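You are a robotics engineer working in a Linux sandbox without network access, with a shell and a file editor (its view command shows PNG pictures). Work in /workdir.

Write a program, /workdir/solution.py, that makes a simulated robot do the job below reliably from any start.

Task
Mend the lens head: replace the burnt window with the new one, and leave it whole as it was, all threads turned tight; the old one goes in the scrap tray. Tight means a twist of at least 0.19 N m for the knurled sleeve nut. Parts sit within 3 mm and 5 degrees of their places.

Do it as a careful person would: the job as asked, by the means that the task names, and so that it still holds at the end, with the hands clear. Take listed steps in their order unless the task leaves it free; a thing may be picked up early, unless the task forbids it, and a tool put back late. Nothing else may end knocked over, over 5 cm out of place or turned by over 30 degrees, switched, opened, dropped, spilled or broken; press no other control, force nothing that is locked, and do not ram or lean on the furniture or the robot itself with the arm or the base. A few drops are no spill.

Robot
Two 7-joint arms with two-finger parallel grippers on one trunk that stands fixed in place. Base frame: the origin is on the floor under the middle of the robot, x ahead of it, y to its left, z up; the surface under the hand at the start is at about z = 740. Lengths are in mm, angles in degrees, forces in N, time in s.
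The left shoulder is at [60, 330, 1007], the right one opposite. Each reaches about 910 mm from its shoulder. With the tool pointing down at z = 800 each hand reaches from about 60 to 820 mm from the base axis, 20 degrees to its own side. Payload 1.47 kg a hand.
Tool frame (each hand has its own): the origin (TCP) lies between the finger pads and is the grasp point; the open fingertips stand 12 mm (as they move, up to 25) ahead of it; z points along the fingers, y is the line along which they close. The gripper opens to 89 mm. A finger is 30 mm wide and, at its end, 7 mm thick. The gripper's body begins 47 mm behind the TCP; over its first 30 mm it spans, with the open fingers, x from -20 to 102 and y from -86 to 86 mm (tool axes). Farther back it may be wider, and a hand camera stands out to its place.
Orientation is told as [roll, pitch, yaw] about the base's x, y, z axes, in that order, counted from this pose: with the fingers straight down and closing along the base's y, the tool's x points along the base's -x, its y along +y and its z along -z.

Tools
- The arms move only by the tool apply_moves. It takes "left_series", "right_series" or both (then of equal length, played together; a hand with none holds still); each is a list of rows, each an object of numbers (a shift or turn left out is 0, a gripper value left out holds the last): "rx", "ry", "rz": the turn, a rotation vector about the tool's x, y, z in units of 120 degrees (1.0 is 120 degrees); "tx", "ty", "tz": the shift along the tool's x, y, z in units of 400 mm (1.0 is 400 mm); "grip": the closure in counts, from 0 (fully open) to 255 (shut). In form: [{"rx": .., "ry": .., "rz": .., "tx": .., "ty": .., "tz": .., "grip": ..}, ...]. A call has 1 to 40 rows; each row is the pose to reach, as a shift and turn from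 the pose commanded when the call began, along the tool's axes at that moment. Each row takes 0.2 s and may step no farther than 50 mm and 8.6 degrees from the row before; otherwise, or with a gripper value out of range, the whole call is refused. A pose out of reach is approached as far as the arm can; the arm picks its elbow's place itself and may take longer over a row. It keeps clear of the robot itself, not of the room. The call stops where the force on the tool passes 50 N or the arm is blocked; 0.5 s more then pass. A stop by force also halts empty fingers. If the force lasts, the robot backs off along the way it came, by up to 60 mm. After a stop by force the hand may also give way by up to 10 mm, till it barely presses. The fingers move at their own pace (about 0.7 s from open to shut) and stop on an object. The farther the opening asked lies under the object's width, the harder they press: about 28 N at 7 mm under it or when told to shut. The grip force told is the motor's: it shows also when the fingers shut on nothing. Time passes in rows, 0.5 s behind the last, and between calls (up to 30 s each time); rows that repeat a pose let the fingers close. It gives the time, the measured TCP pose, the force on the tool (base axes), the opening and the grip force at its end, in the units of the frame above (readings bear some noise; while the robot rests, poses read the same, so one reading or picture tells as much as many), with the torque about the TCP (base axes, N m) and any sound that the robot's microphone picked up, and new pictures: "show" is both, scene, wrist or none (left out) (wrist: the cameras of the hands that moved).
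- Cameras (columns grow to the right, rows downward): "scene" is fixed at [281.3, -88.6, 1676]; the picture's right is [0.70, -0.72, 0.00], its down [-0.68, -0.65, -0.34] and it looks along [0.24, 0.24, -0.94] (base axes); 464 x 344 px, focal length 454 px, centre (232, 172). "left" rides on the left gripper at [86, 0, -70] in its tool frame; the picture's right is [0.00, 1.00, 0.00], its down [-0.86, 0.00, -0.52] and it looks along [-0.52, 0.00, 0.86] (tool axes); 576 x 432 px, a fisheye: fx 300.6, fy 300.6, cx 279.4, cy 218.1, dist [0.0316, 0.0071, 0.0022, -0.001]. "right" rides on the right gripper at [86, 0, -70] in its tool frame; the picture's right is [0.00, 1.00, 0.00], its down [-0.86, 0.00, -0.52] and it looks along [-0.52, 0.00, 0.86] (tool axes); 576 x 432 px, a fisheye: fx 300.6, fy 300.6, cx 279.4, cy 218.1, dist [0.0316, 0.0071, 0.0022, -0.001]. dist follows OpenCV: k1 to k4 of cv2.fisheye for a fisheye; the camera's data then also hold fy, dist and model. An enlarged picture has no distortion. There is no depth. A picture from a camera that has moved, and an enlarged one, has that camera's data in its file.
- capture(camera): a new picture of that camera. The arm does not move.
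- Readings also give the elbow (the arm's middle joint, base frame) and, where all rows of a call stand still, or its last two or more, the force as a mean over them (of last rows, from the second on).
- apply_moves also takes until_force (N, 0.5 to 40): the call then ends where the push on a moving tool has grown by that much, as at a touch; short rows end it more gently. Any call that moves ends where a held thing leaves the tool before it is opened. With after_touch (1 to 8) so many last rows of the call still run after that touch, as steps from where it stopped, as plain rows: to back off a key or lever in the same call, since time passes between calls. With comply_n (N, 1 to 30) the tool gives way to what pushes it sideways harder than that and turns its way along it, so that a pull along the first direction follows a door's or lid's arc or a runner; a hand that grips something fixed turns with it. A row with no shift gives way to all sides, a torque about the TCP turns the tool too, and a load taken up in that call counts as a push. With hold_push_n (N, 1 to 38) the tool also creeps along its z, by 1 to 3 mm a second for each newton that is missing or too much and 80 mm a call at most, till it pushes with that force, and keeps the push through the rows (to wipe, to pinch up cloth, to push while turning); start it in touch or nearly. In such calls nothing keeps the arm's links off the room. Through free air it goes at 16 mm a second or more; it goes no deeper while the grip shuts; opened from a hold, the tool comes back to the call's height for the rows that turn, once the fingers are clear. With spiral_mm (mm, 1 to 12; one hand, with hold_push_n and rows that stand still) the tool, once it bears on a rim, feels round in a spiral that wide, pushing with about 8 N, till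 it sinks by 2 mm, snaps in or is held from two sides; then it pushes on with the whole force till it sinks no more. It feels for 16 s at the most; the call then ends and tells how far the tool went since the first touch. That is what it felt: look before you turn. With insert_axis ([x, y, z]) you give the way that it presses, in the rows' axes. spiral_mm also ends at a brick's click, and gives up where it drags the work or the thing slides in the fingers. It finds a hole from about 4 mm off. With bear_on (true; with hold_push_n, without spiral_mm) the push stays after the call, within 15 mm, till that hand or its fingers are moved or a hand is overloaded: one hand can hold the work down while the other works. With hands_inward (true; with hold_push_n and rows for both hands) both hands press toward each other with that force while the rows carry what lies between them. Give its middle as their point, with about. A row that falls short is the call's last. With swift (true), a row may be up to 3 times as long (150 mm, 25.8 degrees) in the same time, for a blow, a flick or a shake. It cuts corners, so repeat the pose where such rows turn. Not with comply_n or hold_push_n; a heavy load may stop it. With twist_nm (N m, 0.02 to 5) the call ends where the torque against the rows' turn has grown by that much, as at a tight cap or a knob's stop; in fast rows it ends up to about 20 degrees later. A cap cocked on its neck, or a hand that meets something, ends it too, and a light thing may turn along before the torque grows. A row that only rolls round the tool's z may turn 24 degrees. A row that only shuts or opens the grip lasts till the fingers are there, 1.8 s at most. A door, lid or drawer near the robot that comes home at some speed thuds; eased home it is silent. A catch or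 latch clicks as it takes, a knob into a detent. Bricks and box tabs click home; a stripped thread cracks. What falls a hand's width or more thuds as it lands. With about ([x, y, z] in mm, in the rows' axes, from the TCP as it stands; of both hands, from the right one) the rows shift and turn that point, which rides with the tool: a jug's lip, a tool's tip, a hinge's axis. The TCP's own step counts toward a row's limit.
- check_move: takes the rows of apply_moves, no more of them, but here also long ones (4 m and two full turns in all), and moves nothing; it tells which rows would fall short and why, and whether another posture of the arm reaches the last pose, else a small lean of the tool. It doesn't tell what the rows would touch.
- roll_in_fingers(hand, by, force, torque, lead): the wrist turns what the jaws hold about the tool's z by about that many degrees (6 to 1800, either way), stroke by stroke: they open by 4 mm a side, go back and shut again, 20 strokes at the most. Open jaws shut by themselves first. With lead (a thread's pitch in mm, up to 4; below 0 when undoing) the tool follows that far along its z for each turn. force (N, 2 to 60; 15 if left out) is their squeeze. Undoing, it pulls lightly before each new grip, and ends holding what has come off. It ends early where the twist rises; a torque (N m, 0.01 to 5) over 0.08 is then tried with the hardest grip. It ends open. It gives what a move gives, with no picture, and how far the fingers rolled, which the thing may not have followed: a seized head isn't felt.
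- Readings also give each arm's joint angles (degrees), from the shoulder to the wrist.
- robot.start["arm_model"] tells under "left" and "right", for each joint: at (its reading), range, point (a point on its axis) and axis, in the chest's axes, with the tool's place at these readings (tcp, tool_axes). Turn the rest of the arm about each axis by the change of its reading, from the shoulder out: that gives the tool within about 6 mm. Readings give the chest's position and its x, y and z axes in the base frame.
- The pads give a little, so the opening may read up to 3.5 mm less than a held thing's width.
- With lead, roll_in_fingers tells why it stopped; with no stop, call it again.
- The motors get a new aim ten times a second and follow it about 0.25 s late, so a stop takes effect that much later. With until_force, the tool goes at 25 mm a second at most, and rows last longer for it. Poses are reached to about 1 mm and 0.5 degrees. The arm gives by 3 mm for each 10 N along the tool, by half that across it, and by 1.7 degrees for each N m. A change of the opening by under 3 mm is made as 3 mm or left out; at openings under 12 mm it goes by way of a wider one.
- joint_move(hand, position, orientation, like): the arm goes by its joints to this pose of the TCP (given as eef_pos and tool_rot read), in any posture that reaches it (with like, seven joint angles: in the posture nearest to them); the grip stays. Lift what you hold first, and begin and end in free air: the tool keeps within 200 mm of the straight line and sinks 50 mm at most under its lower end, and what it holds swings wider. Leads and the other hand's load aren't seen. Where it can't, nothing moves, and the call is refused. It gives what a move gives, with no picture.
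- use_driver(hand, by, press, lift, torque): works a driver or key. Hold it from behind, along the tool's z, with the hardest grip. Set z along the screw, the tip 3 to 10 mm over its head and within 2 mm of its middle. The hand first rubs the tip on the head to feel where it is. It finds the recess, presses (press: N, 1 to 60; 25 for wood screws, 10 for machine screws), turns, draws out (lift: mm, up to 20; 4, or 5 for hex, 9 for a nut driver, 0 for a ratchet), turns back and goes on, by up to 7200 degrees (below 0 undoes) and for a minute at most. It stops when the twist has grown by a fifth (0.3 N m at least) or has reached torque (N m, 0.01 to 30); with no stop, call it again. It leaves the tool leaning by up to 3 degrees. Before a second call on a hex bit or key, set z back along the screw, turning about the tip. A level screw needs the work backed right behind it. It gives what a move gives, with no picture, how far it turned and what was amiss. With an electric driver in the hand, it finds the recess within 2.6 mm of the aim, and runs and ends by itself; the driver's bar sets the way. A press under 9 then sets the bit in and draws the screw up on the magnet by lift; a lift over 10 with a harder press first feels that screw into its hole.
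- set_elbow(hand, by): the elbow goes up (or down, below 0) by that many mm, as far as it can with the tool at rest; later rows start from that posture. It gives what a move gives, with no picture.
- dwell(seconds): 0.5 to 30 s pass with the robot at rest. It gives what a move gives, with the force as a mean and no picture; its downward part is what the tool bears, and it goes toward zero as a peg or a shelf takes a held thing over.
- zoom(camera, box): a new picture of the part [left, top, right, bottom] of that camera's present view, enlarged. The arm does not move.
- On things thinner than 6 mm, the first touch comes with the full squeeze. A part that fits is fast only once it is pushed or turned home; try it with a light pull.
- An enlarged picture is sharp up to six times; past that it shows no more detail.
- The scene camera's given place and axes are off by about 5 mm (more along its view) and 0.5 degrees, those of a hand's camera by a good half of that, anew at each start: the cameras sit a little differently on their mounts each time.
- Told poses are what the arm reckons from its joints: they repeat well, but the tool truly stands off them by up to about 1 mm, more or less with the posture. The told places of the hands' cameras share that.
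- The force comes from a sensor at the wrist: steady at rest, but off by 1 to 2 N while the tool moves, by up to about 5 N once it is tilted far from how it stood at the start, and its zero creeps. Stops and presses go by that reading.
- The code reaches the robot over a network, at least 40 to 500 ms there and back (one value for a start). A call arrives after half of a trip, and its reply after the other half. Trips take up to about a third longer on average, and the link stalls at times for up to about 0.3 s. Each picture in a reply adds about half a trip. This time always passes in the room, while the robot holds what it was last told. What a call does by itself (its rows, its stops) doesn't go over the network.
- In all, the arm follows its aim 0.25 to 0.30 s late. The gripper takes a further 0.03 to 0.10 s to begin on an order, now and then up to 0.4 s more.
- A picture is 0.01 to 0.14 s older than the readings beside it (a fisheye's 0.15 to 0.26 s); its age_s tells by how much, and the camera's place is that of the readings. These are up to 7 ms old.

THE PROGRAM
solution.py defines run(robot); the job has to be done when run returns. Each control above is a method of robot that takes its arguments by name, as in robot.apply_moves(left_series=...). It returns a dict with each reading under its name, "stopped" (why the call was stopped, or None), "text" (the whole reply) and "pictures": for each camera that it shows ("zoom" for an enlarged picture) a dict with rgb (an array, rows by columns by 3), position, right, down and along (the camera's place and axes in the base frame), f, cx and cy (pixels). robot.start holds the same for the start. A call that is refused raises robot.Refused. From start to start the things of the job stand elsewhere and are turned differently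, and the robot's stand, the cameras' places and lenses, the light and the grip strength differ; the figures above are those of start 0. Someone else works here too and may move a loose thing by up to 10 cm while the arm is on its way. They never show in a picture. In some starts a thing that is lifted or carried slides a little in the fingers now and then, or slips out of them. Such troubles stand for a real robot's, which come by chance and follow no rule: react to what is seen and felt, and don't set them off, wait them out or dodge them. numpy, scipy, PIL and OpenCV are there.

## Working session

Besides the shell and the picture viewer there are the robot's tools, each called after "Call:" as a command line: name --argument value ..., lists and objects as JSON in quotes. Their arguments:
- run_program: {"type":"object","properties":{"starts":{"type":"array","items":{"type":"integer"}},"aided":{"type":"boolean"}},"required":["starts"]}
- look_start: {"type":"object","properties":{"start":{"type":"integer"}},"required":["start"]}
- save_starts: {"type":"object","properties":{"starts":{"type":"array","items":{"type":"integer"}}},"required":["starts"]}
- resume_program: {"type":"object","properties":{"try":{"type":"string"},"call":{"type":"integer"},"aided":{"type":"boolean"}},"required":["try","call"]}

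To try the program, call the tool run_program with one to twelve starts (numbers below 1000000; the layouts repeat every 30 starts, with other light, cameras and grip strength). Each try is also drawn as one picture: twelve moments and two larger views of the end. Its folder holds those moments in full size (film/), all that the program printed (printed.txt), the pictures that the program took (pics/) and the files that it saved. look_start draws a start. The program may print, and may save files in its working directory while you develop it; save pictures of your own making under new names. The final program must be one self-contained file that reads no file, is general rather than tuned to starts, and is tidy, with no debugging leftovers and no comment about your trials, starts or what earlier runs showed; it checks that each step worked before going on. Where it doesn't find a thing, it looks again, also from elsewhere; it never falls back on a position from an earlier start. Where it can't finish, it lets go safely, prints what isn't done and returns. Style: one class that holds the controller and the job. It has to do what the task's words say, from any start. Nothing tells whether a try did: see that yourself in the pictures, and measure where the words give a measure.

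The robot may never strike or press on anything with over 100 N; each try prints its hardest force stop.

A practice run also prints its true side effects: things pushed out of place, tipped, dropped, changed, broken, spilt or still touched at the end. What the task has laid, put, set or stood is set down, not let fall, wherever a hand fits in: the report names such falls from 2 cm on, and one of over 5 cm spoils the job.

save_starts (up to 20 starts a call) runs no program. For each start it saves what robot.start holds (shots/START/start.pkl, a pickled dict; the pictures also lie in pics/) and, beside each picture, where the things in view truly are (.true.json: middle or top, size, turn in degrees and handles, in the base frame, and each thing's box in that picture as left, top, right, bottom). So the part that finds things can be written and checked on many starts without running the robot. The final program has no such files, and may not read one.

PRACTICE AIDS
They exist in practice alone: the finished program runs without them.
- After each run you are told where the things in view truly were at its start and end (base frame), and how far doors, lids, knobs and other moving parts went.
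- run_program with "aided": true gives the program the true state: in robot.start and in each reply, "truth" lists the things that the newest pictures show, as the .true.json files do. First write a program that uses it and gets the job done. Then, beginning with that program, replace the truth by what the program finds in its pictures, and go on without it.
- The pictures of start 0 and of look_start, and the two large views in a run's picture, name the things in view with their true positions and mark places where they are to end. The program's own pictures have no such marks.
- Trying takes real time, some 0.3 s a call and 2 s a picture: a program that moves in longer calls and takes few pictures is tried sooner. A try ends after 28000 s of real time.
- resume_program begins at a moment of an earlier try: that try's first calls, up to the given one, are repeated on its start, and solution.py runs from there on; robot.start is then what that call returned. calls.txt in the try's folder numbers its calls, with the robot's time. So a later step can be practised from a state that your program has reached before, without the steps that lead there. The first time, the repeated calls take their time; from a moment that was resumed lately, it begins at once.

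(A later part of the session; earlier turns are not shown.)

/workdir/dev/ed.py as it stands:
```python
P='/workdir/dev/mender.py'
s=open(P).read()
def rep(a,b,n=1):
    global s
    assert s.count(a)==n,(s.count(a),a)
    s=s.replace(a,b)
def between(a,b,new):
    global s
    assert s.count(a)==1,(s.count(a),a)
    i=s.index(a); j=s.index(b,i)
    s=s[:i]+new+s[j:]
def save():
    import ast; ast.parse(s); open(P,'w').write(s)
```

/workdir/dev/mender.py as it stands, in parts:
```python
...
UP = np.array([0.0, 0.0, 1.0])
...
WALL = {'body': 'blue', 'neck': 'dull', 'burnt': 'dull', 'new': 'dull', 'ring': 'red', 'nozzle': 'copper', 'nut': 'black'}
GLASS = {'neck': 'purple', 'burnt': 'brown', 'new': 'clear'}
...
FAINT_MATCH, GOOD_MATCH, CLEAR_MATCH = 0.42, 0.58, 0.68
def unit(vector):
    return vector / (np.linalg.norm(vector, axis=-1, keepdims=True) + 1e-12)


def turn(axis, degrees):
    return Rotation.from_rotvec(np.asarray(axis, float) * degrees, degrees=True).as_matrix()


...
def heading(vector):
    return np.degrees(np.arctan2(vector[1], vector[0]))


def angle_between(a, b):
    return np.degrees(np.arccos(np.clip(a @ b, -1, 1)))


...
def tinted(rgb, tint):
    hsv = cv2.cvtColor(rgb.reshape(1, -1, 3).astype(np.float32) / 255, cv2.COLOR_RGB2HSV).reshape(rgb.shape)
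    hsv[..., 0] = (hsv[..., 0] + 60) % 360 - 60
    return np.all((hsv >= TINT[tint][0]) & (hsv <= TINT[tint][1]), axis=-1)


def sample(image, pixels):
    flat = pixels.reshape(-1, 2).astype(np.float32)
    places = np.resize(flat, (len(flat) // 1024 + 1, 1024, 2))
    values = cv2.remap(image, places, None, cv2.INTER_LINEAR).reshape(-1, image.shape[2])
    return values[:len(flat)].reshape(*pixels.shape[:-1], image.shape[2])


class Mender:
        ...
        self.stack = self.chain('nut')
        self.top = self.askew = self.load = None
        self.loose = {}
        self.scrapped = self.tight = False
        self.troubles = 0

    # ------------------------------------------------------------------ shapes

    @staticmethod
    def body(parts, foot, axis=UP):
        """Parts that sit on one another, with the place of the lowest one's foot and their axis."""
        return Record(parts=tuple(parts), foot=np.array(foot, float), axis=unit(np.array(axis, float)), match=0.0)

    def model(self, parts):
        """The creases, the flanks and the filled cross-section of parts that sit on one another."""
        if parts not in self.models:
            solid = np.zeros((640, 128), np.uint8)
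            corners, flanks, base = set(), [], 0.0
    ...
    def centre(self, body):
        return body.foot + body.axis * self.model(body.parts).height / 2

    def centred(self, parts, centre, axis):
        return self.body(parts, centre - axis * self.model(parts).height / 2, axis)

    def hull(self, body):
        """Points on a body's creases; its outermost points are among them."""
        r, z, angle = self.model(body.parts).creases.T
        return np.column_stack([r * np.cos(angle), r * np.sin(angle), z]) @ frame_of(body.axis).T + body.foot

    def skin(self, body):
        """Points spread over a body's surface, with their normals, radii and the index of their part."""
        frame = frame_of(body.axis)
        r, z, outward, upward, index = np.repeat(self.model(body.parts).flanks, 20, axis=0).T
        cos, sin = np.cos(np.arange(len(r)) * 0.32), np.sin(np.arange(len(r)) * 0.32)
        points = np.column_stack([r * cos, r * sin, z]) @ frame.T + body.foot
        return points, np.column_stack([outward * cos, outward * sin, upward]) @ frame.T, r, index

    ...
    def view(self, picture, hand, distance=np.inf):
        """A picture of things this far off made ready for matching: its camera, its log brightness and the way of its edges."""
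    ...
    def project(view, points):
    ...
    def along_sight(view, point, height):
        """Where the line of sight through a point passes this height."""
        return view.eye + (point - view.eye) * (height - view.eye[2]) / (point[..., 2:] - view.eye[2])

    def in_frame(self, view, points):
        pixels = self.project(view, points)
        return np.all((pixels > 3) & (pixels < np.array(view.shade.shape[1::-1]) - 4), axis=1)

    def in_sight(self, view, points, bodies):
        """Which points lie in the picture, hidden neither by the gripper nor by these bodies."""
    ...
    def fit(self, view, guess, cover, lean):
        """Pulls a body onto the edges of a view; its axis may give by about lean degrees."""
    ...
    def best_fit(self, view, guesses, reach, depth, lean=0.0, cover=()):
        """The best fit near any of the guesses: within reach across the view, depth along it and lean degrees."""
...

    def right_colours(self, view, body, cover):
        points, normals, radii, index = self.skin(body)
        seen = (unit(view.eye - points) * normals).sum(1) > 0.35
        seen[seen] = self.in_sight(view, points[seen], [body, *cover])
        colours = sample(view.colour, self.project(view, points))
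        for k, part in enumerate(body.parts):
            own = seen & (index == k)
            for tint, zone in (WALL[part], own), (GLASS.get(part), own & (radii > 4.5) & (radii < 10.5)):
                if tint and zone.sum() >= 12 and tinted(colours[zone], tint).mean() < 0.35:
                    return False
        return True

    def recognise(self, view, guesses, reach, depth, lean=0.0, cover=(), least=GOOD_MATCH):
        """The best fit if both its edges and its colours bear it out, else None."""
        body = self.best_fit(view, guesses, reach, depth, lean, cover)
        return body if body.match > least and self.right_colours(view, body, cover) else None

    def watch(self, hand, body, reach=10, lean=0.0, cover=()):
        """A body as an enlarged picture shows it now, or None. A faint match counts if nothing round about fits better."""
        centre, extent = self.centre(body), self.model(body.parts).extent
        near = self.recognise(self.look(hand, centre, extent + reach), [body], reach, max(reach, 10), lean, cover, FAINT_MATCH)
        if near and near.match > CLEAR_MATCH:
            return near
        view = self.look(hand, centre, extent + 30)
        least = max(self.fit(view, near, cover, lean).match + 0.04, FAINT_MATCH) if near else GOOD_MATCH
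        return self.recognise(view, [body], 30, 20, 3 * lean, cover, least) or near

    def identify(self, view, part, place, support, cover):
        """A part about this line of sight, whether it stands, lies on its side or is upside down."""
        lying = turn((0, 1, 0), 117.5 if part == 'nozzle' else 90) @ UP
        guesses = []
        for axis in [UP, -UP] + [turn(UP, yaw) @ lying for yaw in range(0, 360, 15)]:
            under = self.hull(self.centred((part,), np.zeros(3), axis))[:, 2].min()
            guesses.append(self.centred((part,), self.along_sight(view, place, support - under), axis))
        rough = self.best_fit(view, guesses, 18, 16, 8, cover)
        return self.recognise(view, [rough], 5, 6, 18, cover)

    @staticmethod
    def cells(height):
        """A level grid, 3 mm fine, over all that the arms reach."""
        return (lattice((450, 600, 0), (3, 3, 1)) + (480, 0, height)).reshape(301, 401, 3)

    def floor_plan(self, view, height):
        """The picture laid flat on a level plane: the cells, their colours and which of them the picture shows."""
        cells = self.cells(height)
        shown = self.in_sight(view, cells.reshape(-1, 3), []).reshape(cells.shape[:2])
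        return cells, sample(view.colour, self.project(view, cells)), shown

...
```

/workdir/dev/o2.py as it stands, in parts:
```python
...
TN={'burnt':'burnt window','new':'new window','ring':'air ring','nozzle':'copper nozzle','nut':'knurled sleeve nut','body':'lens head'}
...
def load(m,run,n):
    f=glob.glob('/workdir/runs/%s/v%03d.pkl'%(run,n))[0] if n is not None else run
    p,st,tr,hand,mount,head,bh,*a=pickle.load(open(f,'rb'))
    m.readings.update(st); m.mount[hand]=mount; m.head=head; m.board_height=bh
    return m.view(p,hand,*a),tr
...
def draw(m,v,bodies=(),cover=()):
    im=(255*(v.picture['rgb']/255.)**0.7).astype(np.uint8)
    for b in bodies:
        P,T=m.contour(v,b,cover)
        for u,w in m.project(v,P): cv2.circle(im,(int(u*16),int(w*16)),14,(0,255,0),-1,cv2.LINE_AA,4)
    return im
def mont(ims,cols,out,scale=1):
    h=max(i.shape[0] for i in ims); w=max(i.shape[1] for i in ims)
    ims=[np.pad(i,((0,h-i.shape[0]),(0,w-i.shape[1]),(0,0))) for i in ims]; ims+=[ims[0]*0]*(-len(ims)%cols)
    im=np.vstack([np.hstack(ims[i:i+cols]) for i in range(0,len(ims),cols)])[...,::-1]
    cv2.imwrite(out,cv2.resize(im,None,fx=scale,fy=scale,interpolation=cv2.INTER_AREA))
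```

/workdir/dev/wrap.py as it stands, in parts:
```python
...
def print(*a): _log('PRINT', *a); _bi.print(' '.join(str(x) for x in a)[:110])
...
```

View /workdir/pics/show.png

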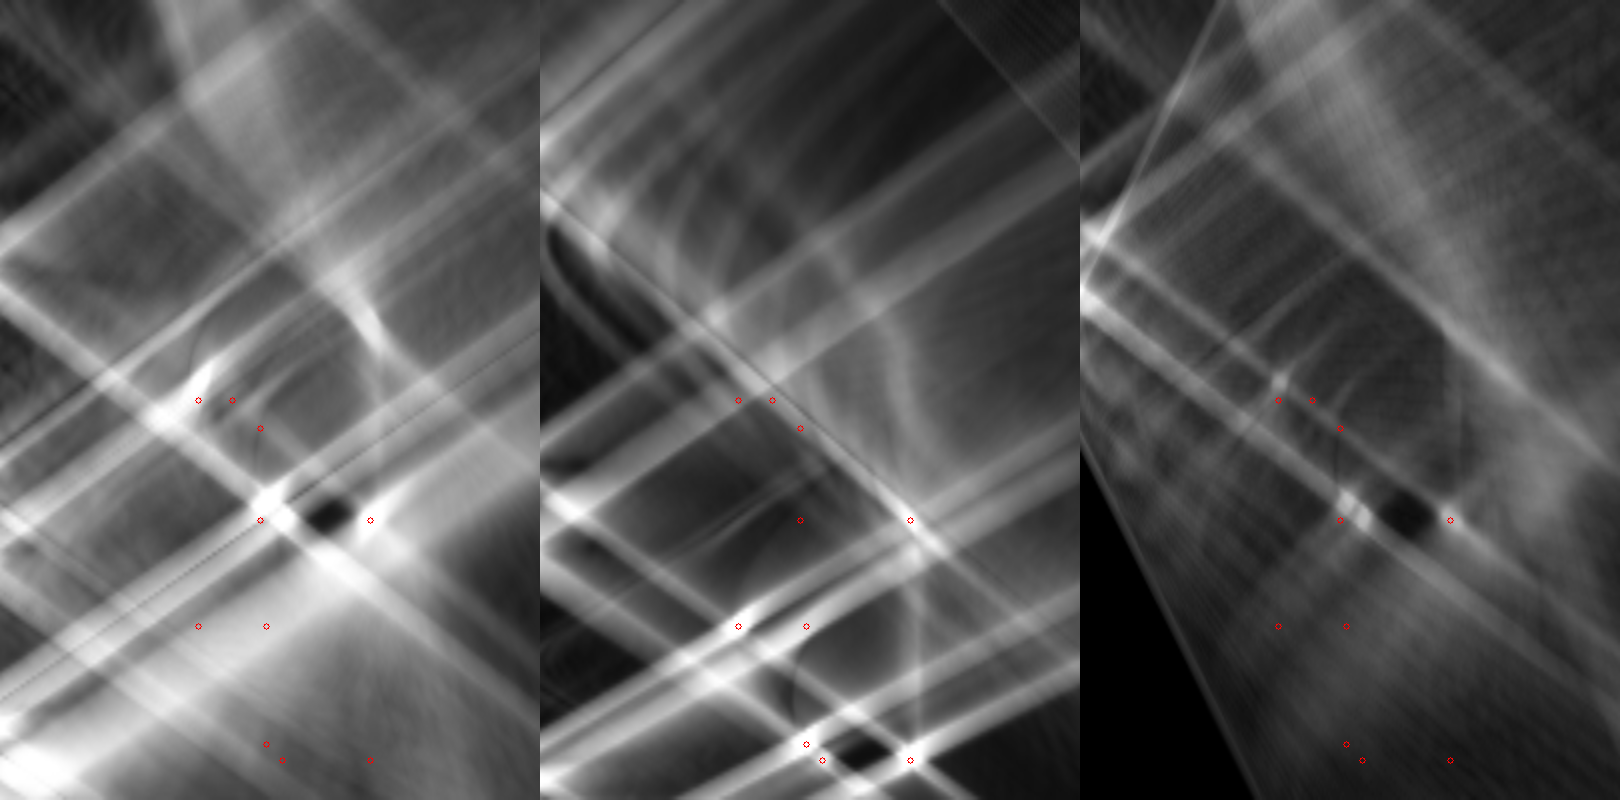

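```bash
cd /workdir/dev; python - <<'EOF'
from ed import *
rep("""            for tint, zone in (WALL[part], own), (GLASS.get(part), own & (radii > 4.5) & (radii < 10.5)):
""","""            glass = own & (radii > 4.5) & (radii < 10.5) & (normals[:, 2] > 0.9)
            for tint, zone in (WALL[part], own), (GLASS.get(part), glass):
""")
between("    def identify(self", "    @staticmethod\n    def cells", '''    def identify(self, view, part, place, support, cover):
        """A part about this line of sight, however it is turned; the less likely a pose, the better it has to fit."""
        lying, leaning = (117 if part == 'nozzle' else 90,), (20, 40, 60, 80, 100, 120, 140, 160)
        found, merit = None, GOOD_MATCH
        for tilts, lean, handicap in ((0,), 0.5, 0), ((180,), 0.5, 0.03), (lying, 8, 0.03), (leaning, 8, 0.1):
            guesses = []
            for tilt in tilts:
                for yaw in np.linspace(0, 360, int(18 * np.sin(np.radians(tilt))) + 1, endpoint=False):
                    axis = turn(UP, yaw) @ turn((0, 1, 0), tilt) @ UP
                    under = self.hull(self.centred((part,), np.zeros(3), axis))[:, 2].min()
                    guesses.append(self.centred((part,), self.along_sight(view, place, support - under), axis))
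            rough = self.best_fit(view, guesses, 18, 16, lean, cover)
            body = self.recognise(view, [rough], 4, 4, lean, cover, merit + handicap)
            if body:
                found, merit = body, body.match - handicap
            if merit > 0.87:
                break
        return found

''')
save()
EOF
cat > t9.py <<'EOF'
"""identify on saved views, at the true place of each loose part"""
from o2 import *
import re,multiprocessing as mp
class M(Mender):
    def recognise(self, view, guesses, reach, depth, lean=0.0, cover=(), least=GOOD_MATCH):
        body = self.best_fit(view, guesses, reach, depth, lean, cover); col = self.right_colours(view, body, cover)
        self.tr.append('%3.0f:%.2f%s'%(angle_between(body.axis,UP),body.match,' ' if col else 'x'))
        return body if body.match > least and col else None
m=M(Record(start=pickle.load(open('/workdir/shots/1/start.pkl','rb'))))
def job(a):
    run,n,part=a; v,tr=load(m,run,n); t=tr[TN[part]]; c=np.array(t['centre'],float); m.tr=[]; t0=time.time()
    if not m.in_frame(v,c[None])[0]: return None
    sup=max(m.board_height, t['foot_top_z'][0]-3) if t['foot_top_z'][0]>800 else m.board_height
    b=m.identify(v,part,c+[4,-5,0],sup,[])
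    ok=b and np.linalg.norm(m.centre(b)-c)<9 and abs(angle_between(b.axis,UP)-(t.get('tilt') or 0))<9
    return '%s %3d %-6s true %3d d %3d ang %2d %s %s %.1fs'%(run,n,part,t.get('tilt') or 0,np.linalg.norm(v.eye-c),angle_between(unit(v.eye-c),UP),'ok  ' if ok else 'BAD ' if b else 'none',' '.join(m.tr),time.time()-t0)
if __name__=='__main__':
    jobs=[]
    for d in sorted(glob.glob('/workdir/runs/'+sys.argv[1])):
        run=d.split('/')[-1]; seen=set()
        for l in open(d+'/log.txt'):
            k=re.search(r'recognise view(\d+) <(\w+) .*err \[(.*?)\] truetilt (\w+)',l)
            if k and k[2] in TN and k[2]!='body' and np.abs([float(x) for x in k[3].split()]).max()<45:
                p=pickle.load(open('%s/v%03d.pkl'%(d,int(k[1])),'rb')); t=p[2][TN[k[2]]]
                if t['foot_top_z'][0]>775 and not t.get('tilt'): continue
                if p[1][p[3]+'_finger_force']>5: continue
                key=(k[2],tuple(np.round(np.array(t['centre'])/8)),t.get('tilt'),tuple(np.round(p[0]['position']/30)))
                if key not in seen: seen.add(key); jobs.append((run,int(k[1]),k[2]))
    print(len(jobs))
    with mp.Pool(2) as P:
        for r in P.imap(job,jobs):
            if r: print(r,flush=True)
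EOF
OMP_NUM_THREADS=1 timeout 570 python t9.py '014_*' > /tmp/t9.txt; head -1 /tmp/t9.txt; grep -c ok /tmp/t9.txt; grep -v ' ok ' /tmp/t9.txt; grep ' ok ' /tmp/t9.txt | awk 'NR%4==0'
```

```text
114
101
114
014_start0  13 new    true 180 d 332 ang 10 BAD    1:0.89  0.2s
014_start1  18 nut    true  90 d 314 ang  5 BAD    1:0.33  179:0.26   89:0.64   98:0.65  2.9s
014_start3  18 nut    true  26 d 167 ang 32 none   0:0.26  180:0.20   87:0.34  157:0.59  2.6s
014_start3  19 nut    true  26 d 170 ang 33 none   0:0.23  180:0.20   89:0.41  157:0.62  3.0s
014_start3  20 nut    true  26 d 166 ang 32 none   0:0.23  180:0.17   90:0.34   25:0.66  2.6s
014_start3  21 nut    true  26 d 171 ang 34 none   0:0.24  180:0.27   92:0.45  158:0.60  3.1s
014_start3  25 nut    true  26 d 193 ang 38 none   0:0.26  180:0.21   89:0.30  143:0.52  2.3s
014_start3  61 nut    true  26 d 171 ang 34 none   0:0.25  180:0.24   91:0.44  158:0.60  2.7s
014_start4  13 new    true 180 d 331 ang  3 BAD    0:0.94  0.2s
014_start7  31 ring   true   0 d 343 ang 17 none   0:0.60x 180:0.62x  93:0.34x 164:0.64x 2.9s
014_start7  41 ring   true   0 d 374 ang 28 none   0:0.48x 179:0.60x  96:0.38x  42:0.55x 2.6s
014_start9  26 new    true 180 d 336 ang  6 none   1:0.90x 180:0.98x  91:0.27  180:0.98x 2.7s
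014_start9 208 new    true 180 d 335 ang  3 none   1:0.89x 180:0.97x  90:0.33  180:0.97x 3.0s
014_start0  16 new    true 180 d 135 ang 55 ok     0:0.44  180:0.87   87:0.38  119:0.50  3.2s
014_start1   8 new    true   0 d 439 ang 40 ok     0:0.89  0.2s
014_start1  28 nut    true  90 d 159 ang 20 ok     0:0.27  180:0.22   90:0.94  0.7s
014_start2   8 new    true   0 d 436 ang 41 ok     0:0.90  0.2s
014_start2  32 ring   true 180 d 368 ang 27 ok     0:0.77  180:0.96  0.3s
014_start2  47 nozzle true 117 d 362 ang 23 ok     0:0.32  180:0.31  117:0.76  117:0.76  2.0s
014_start4   8 new    true   0 d 417 ang 37 ok     0:0.92  0.2s
014_start4  24 new    true 180 d 140 ang 57 ok     0:0.47  180:0.87   92:0.40  163:0.48  3.2s
014_start5   8 new    true   0 d 375 ang 26 ok     0:0.90  0.2s
014_start5  30 ring   true 144 d 372 ang 24 ok     0:0.34  180:0.37   90:0.40  144:0.83  3.0s
014_start5  44 ring   true 144 d 416 ang 34 ok     0:0.28  180:0.32   93:0.43  144:0.83  3.0s
014_start5  55 nozzle true 117 d 168 ang 28 ok     0:0.15  180:0.12  116:0.68  116:0.68  3.0s
014_start5  84 nozzle true 180 d 159 ang 51 ok     0:0.33  180:0.89  124:0.37  162:0.42  3.0s
014_start5 109 nozzle true 117 d 177 ang 36 ok     0:0.36  180:0.51  117:0.77  117:0.77  2.8s
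014_start5 142 nozzle true   0 d 184 ang 12 ok     0:0.99  0.2s
014_start6  13 nut    true   0 d 179 ang 30 ok     0:0.65  180:0.38   89:0.31   41:0.37  3.0s
014_start7   8 new    true   0 d 358 ang 23 ok     0:0.93  0.2s
014_start7  32 burnt  true   0 d 345 ang 18 ok     1:0.90  0.2s
014_start7  45 burnt  true   0 d 140 ang 35 ok     0:0.74  180:0.50   89:0.38    0:0.74  3.3s
014_start7  82 burnt  true   0 d 381 ang 30 ok     0:0.93  0.2s
014_start8  23 nozzle true   0 d 324 ang 16 ok     1:0.88  0.2s
014_start8  45 nozzle true   0 d 339 ang 17 ok     1:0.90  0.2s
014_start9  14 new    true   0 d 147 ang 35 ok     0:0.83  180:0.60   96:0.51  108:0.68  3.3s
014_start9 111 new    true 180 d 145 ang 54 ok     0:0.45  180:0.92  0.4s
014_start9 230 new    true 180 d 350 ang 17 ok     0:0.82  180:0.96  0.3s
```

```bash
cd /workdir/dev; cat > t10.py <<'EOF'
from t9 import *
ims=[]
for run,n in [('014_start3',k) for k in (18,19,20,21,25,61)]:
    v,tr=load(m,run,n); m.tr=[]; t=tr[TN['nut']]; c=np.array(t['centre'],float)
    g=[m.centred(('nut',),c,turn(UP,y)@turn((0,1,0),26)@UP) for y in range(0,360,20)]
    b=m.best_fit(v,g,5,5,8); f=m.best_fit(v,[m.centred(('nut',),m.centre(b),-b.axis)],5,5,8)
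    print(n,b.match,m.centre(b)-c,angle_between(b.axis,UP),heading(b.axis),f.match,m.centre(f)-c,t['foot_top_z']); ims.append(draw(m,v,[b]))
for n in 26,208:
    v,tr=load(m,'014_start9',n); ims.append(draw(m,v))
mont(ims,4,'/workdir/pics/show.png',0.8)
EOF
python t10.py
```

```text
18 0.8123632356288654 [-1.3  0.3 -1. ] 26.48027469333321 14.250743704255669 0.644884159897242 [-2.   0.6 -1.5] [840.0, 909.0]
19 0.8200250248517021 [-1.4  0.3 -0.9] 26.508326876687615 14.102183220487634 0.6514193105833657 [-2.4  0.6 -1.2] [840.0, 909.0]
20 0.7813808726020063 [-1.3  0.4 -1. ] 26.504757214857218 14.244688770436433 0.6242123336787871 [-2.   0.4 -1.9] [840.0, 909.0]
21 0.8313171902737827 [-1.8  0.3 -0.9] 26.46763597144595 14.246335762314818 0.6580503460010567 [-3.   0.8 -0.8] [840.0, 909.0]
25 0.7914086699434144 [-1.3  0.4 -1. ] 26.44970241706133 14.053115345918721 0.6918124624031514 [-2.   0.2 -2.4] [840.0, 909.0]
61 0.8160309080710308 [-1.3  0.3 -0.9] 26.376854107238266 14.401170810988118 0.6365370369312484 [-2.5  0.8 -0.7] [840.0, 909.0]
```

View /workdir/pics/show.png

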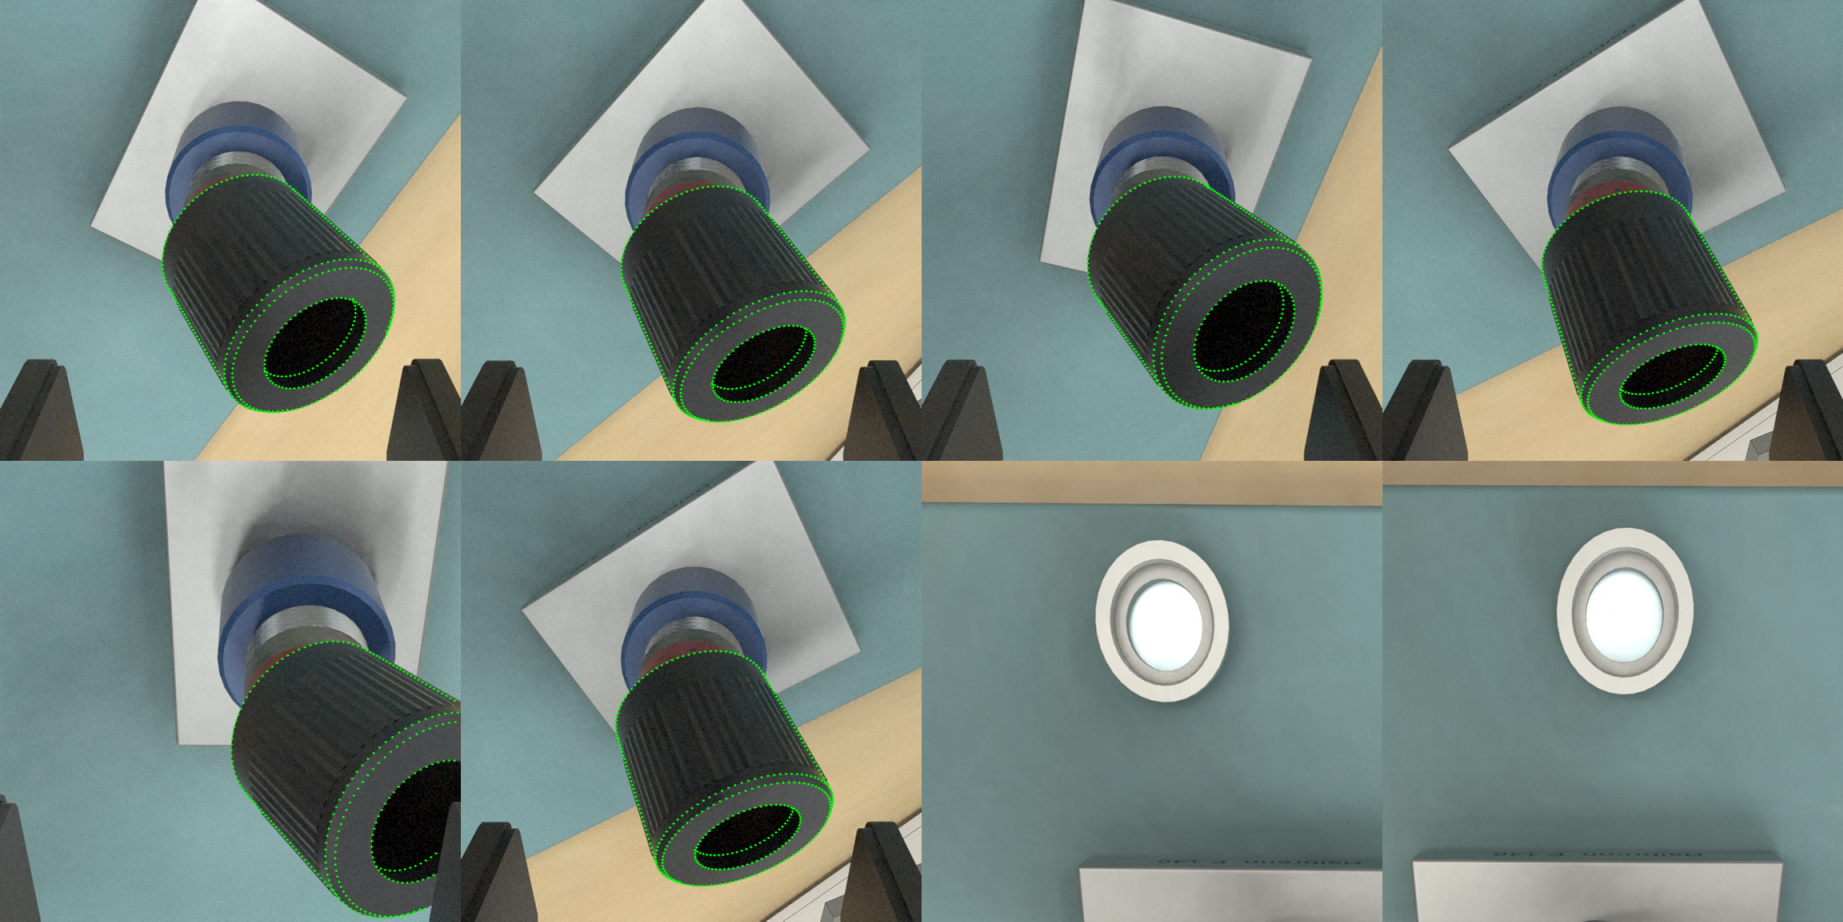

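```bash
cd /workdir/dev; python - <<'EOF'
from ed import *
between("    def right_colours(self", "    def recognise(self", '''    def right_colours(self, view, body, cover):
        """Whether each part's wall has its colour, and no glass has more of another glass's colour than of its own."""
        points, normals, radii, index = self.skin(body)
        seen = (unit(view.eye - points) * normals).sum(1) > 0.35
        seen[seen] = self.in_sight(view, points[seen], [body, *cover])
        colours = sample(view.colour, self.project(view, points))
        for k, part in enumerate(body.parts):
            wall = seen & (index == k)
            glass = wall & (radii > 4.5) & (radii < 10.5) & (normals[:, 2] > 0.9)
            if wall.sum() >= 12 and tinted(colours[wall], WALL[part]).mean() < 0.35:
                return False
            if part in GLASS and glass.sum() >= 12:
                shares = {owner: tinted(colours[glass], tint).mean() for owner, tint in GLASS.items()}
                if shares[part] < max(shares.values()) - 0.1:
                    return False
        return True

''')
rep("""        return self.recognise(view, [body], 30, 20, 3 * lean, cover, least) or near
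""","""        guesses = [body, self.flipped(body)] if body.parts in self.loose else [body]
        return self.recognise(view, guesses, 30, 20, 3 * lean, cover, least) or near
""")
rep("""    def hull(self, body):""","""    def flipped(self, body):
        return self.centred(body.parts, self.centre(body), -body.axis)

    def hull(self, body):""")
between("    def identify(self", "    @staticmethod\n    def cells", '''    def identify(self, view, part, place, support, cover):
        """A part about this line of sight, however it is turned; the less likely a pose, the better it has to fit."""
        lying = 117 if part == 'nozzle' else 90
        found, merit = None, GOOD_MATCH
        for tilts, lean, handicap in ((0, 180), 0.5, 0), ((lying,), 9, 0.02), (range(20, 180, 20), 9, 0.08):
            guesses = []
            for tilt in tilts:
                for yaw in np.linspace(0, 360, int(20 * np.sin(np.radians(tilt))) + 1, endpoint=False):
                    axis = turn(UP, yaw) @ turn((0, 1, 0), tilt) @ UP
                    under = self.hull(self.centred((part,), np.zeros(3), axis))[:, 2].min()
                    guesses.append(self.centred((part,), self.along_sight(view, place, support - under), axis))
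            rough = self.best_fit(view, guesses, 18, 16, 0.9 * lean, cover)
            body = self.recognise(view, [rough, self.flipped(rough)], 5, 6, lean, cover, merit + handicap)
            if body:
                found, merit = body, body.match - handicap
            if merit > 0.8:
                break
        return found

''')
save()
EOF
OMP_NUM_THREADS=1 timeout 570 python t9.py '014_*' > /tmp/t9.txt; head -1 /tmp/t9.txt; grep -c ok /tmp/t9.txt; grep -v ' ok ' /tmp/t9.txt; grep ' ok ' /tmp/t9.txt | awk 'NR%8==0'; cat t7.py | head -50
```

```text
114
108
114
014_start3  19 nut    true  26 d 170 ang 33 BAD    0:0.23   80:0.62   24:0.66  4.0s
014_start3  21 nut    true  26 d 171 ang 34 none 180:0.26   97:0.57   97:0.59  3.9s
014_start3  25 nut    true  26 d 193 ang 38 none   0:0.27   79:0.41   24:0.61  3.3s
014_start3  61 nut    true  26 d 171 ang 34 none   0:0.25  100:0.51   30:0.64  3.7s
014_start7  31 ring   true   0 d 343 ang 17 none 180:0.62x  93:0.37x 160:0.65x 3.3s
014_start7  41 ring   true   0 d 374 ang 28 none 180:0.60x 110:0.45x 147:0.56x 3.3s
014_start0  24 new    true  90 d 316 ang  5 ok     0:0.23   92:0.67   96:0.55  3.4s
014_start1  34 nut    true   0 d 186 ang 11 ok     0:0.82  0.3s
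014_start2  37 ring   true 180 d 134 ang 56 ok   180:0.91  0.2s
014_start4   8 new    true   0 d 417 ang 37 ok     0:0.92  0.2s
014_start4  32 new    true  90 d 318 ang  2 ok   180:0.23   90:0.72   90:0.73  3.6s
014_start5  40 ring   true 144 d 380 ang 26 ok     0:0.40   82:0.36  144:0.82  3.3s
014_start5  70 nozzle true 180 d 341 ang 16 ok   180:0.94  0.2s
014_start5 139 nozzle true 117 d 150 ang 49 ok     0:0.17  117:0.87  1.0s
014_start6  26 nut    true   0 d 190 ang 12 ok     0:0.81  0.3s
014_start7  44 burnt  true   0 d 140 ang 36 ok     0:0.73   88:0.37  106:0.54  3.4s
014_start8  21 nut    true   0 d 316 ang  4 ok     0:0.95  0.2s
014_start9  13 new    true   0 d 385 ang 30 ok     0:0.94  0.2s
014_start9 200 new    true 180 d 145 ang 53 ok   180:0.87  0.3s
from o2 import *
import re, mender
cases=[]
for d in sorted(glob.glob('/workdir/runs/013_*')):
    seen=set()
    for l in open(d+'/log.txt'):
        k=re.search(r'recognise view(\d+) <(\S+) \[(.*?)\] tilt (\S+) hd (\S+) m ([-0-9.]+)(?: err \[(.*?)\])?.* colour (\w+)',l)
        if not k or float(k[6])==0: continue
        parts=tuple(k[2].split('+')); foot=np.array(k[3].split(),float)
        true=(k[7] is None and float(k[6])>.6) or (k[7] is not None and max(abs(float(x)) for x in k[7].split())<4)
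        if parts==('body',): continue
        key=(parts,tuple((foot/5).round()),round(float(k[6]),1))
        if key in seen: continue
        seen.add(key)
        if true and float(k[6])>0.72 and np.random.rand()<0.8: continue
        if not true and np.random.rand()<0.5 and k[8]=='False': continue
        ax=turn(UP,float(k[5]))@turn((0,1,0),float(k[4]))@UP
        cases.append((d,int(k[1]),parts,foot,ax,true,float(k[6]),k[8]))
print(len(cases),sum(c[5] for c in cases))
m=fresh(); out=[]
for d,n,parts,foot,ax,true,m0,col in cases:
    p,st,tr,hand,mount,head,bh=pickle.load(open('%s/v%03d.pkl'%(d,n),'rb'))
    m.readings.update(st); m.mount[hand]=mount
    b=m.body(parts,foot,ax); row=[]
    for sm in (0,0.25,0.35,0.5):
        mender.SMOOTH=sm
        v=m.view(p,hand,np.linalg.norm(m.centre(b)-p['position']))
        f=m.fit(v,b,(),5); row+=[f.match]
        if sm==0: f0=f
    out.append((true,parts,col,d[-7:],n,np.array(row),np.linalg.norm(f.foot-f0.foot)))
pickle.dump(out,open('/tmp/t7.pkl','wb'))
np.set_printoptions(precision=2)
for o in sorted([o for o in out if o[0]],key=lambda o:o[5][0])[:22]: print(o)
print()
for o in sorted([o for o in out if not o[0] and o[2]=='True'],key=lambda o:-o[5][2])[:14]: print(o)
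print()
for o in sorted([o for o in out if not o[0] and o[2]!='True'],key=lambda o:-o[5][2])[::4][:14]: print(o)
```

```bash
cd /workdir/dev; cat > t10.py <<'EOF'
from t9 import *
cases=[('014_start3',k,'nut') for k in (18,19,20,21,25,61)]+[('014_start5',k,'ring') for k in (30,34,36,44)]
def job(a):
    dt,reach,blurk=a; out=[]; t0=time.time()
    for run,n,part in cases:
        v,tr=load(m,run,n); m.tr=[]; t=tr[TN[part]]; c=np.array(t['centre'],float)
        rs=np.random.default_rng(n); off=rs.uniform(0,360)
        g=[m.centred((part,),c+[4,-5,-6],turn(UP,y+off)@turn((0,1,0),tilt)@UP) for tilt in np.arange(dt,180,dt) for y in np.linspace(0,360,int(360/dt*np.sin(np.radians(tilt)))+1,endpoint=False)]
        b=m.best_fit(v,g,reach,16,8); b=m.best_fit(v,[b,m.flipped(b)],5,6,blurk)
        out.append('%3.0f:%.2f'%(angle_between(b.axis,UP),b.match))
    return '%s %s %.1fs'%(a,' '.join(out),(time.time()-t0)/len(cases))
with mp.Pool(2) as P:
    for r in P.imap(job,[(20,18,9),(20,18,18),(20,30,9),(20,30,18),(20,40,18),(15,18,9),(15,30,9),(12,30,9)]): print(r,flush=True)
EOF
OMP_NUM_THREADS=1 python t10.py
```

```text
(20, 18, 9)  26:0.81  24:0.66  27:0.78  26:0.83 141:0.53  26:0.82 144:0.83 144:0.90 144:0.91  62:0.53 2.0s
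(20, 18, 18)  26:0.81  27:0.82  26:0.78  26:0.83 150:0.54  26:0.82 144:0.83 143:0.91 144:0.91  62:0.53 2.5s
(20, 30, 9)  26:0.81  24:0.66  25:0.67  26:0.83 149:0.56  80:0.50 144:0.83 144:0.90 144:0.91  62:0.54 1.8s
(20, 30, 18)  26:0.81  27:0.82  25:0.67  26:0.83  27:0.70  80:0.50 144:0.83 142:0.91 144:0.91  62:0.54 2.1s
(20, 40, 18)  79:0.48 102:0.47  23:0.51  79:0.50 110:0.54  75:0.57 144:0.83 143:0.91 144:0.91  75:0.57 2.0s
(15, 18, 9)  26:0.81  27:0.82  27:0.78  26:0.83  26:0.79  26:0.82 144:0.83 144:0.90 144:0.91 144:0.83 3.2s
(15, 30, 9)  26:0.81  25:0.68  26:0.78  26:0.83  26:0.79  26:0.82 144:0.83 144:0.90 144:0.91 123:0.56 2.7s
(12, 30, 9)  26:0.81  27:0.82  27:0.78  26:0.83  26:0.79  26:0.82 144:0.83 144:0.90 144:0.91 144:0.83 3.9s
```

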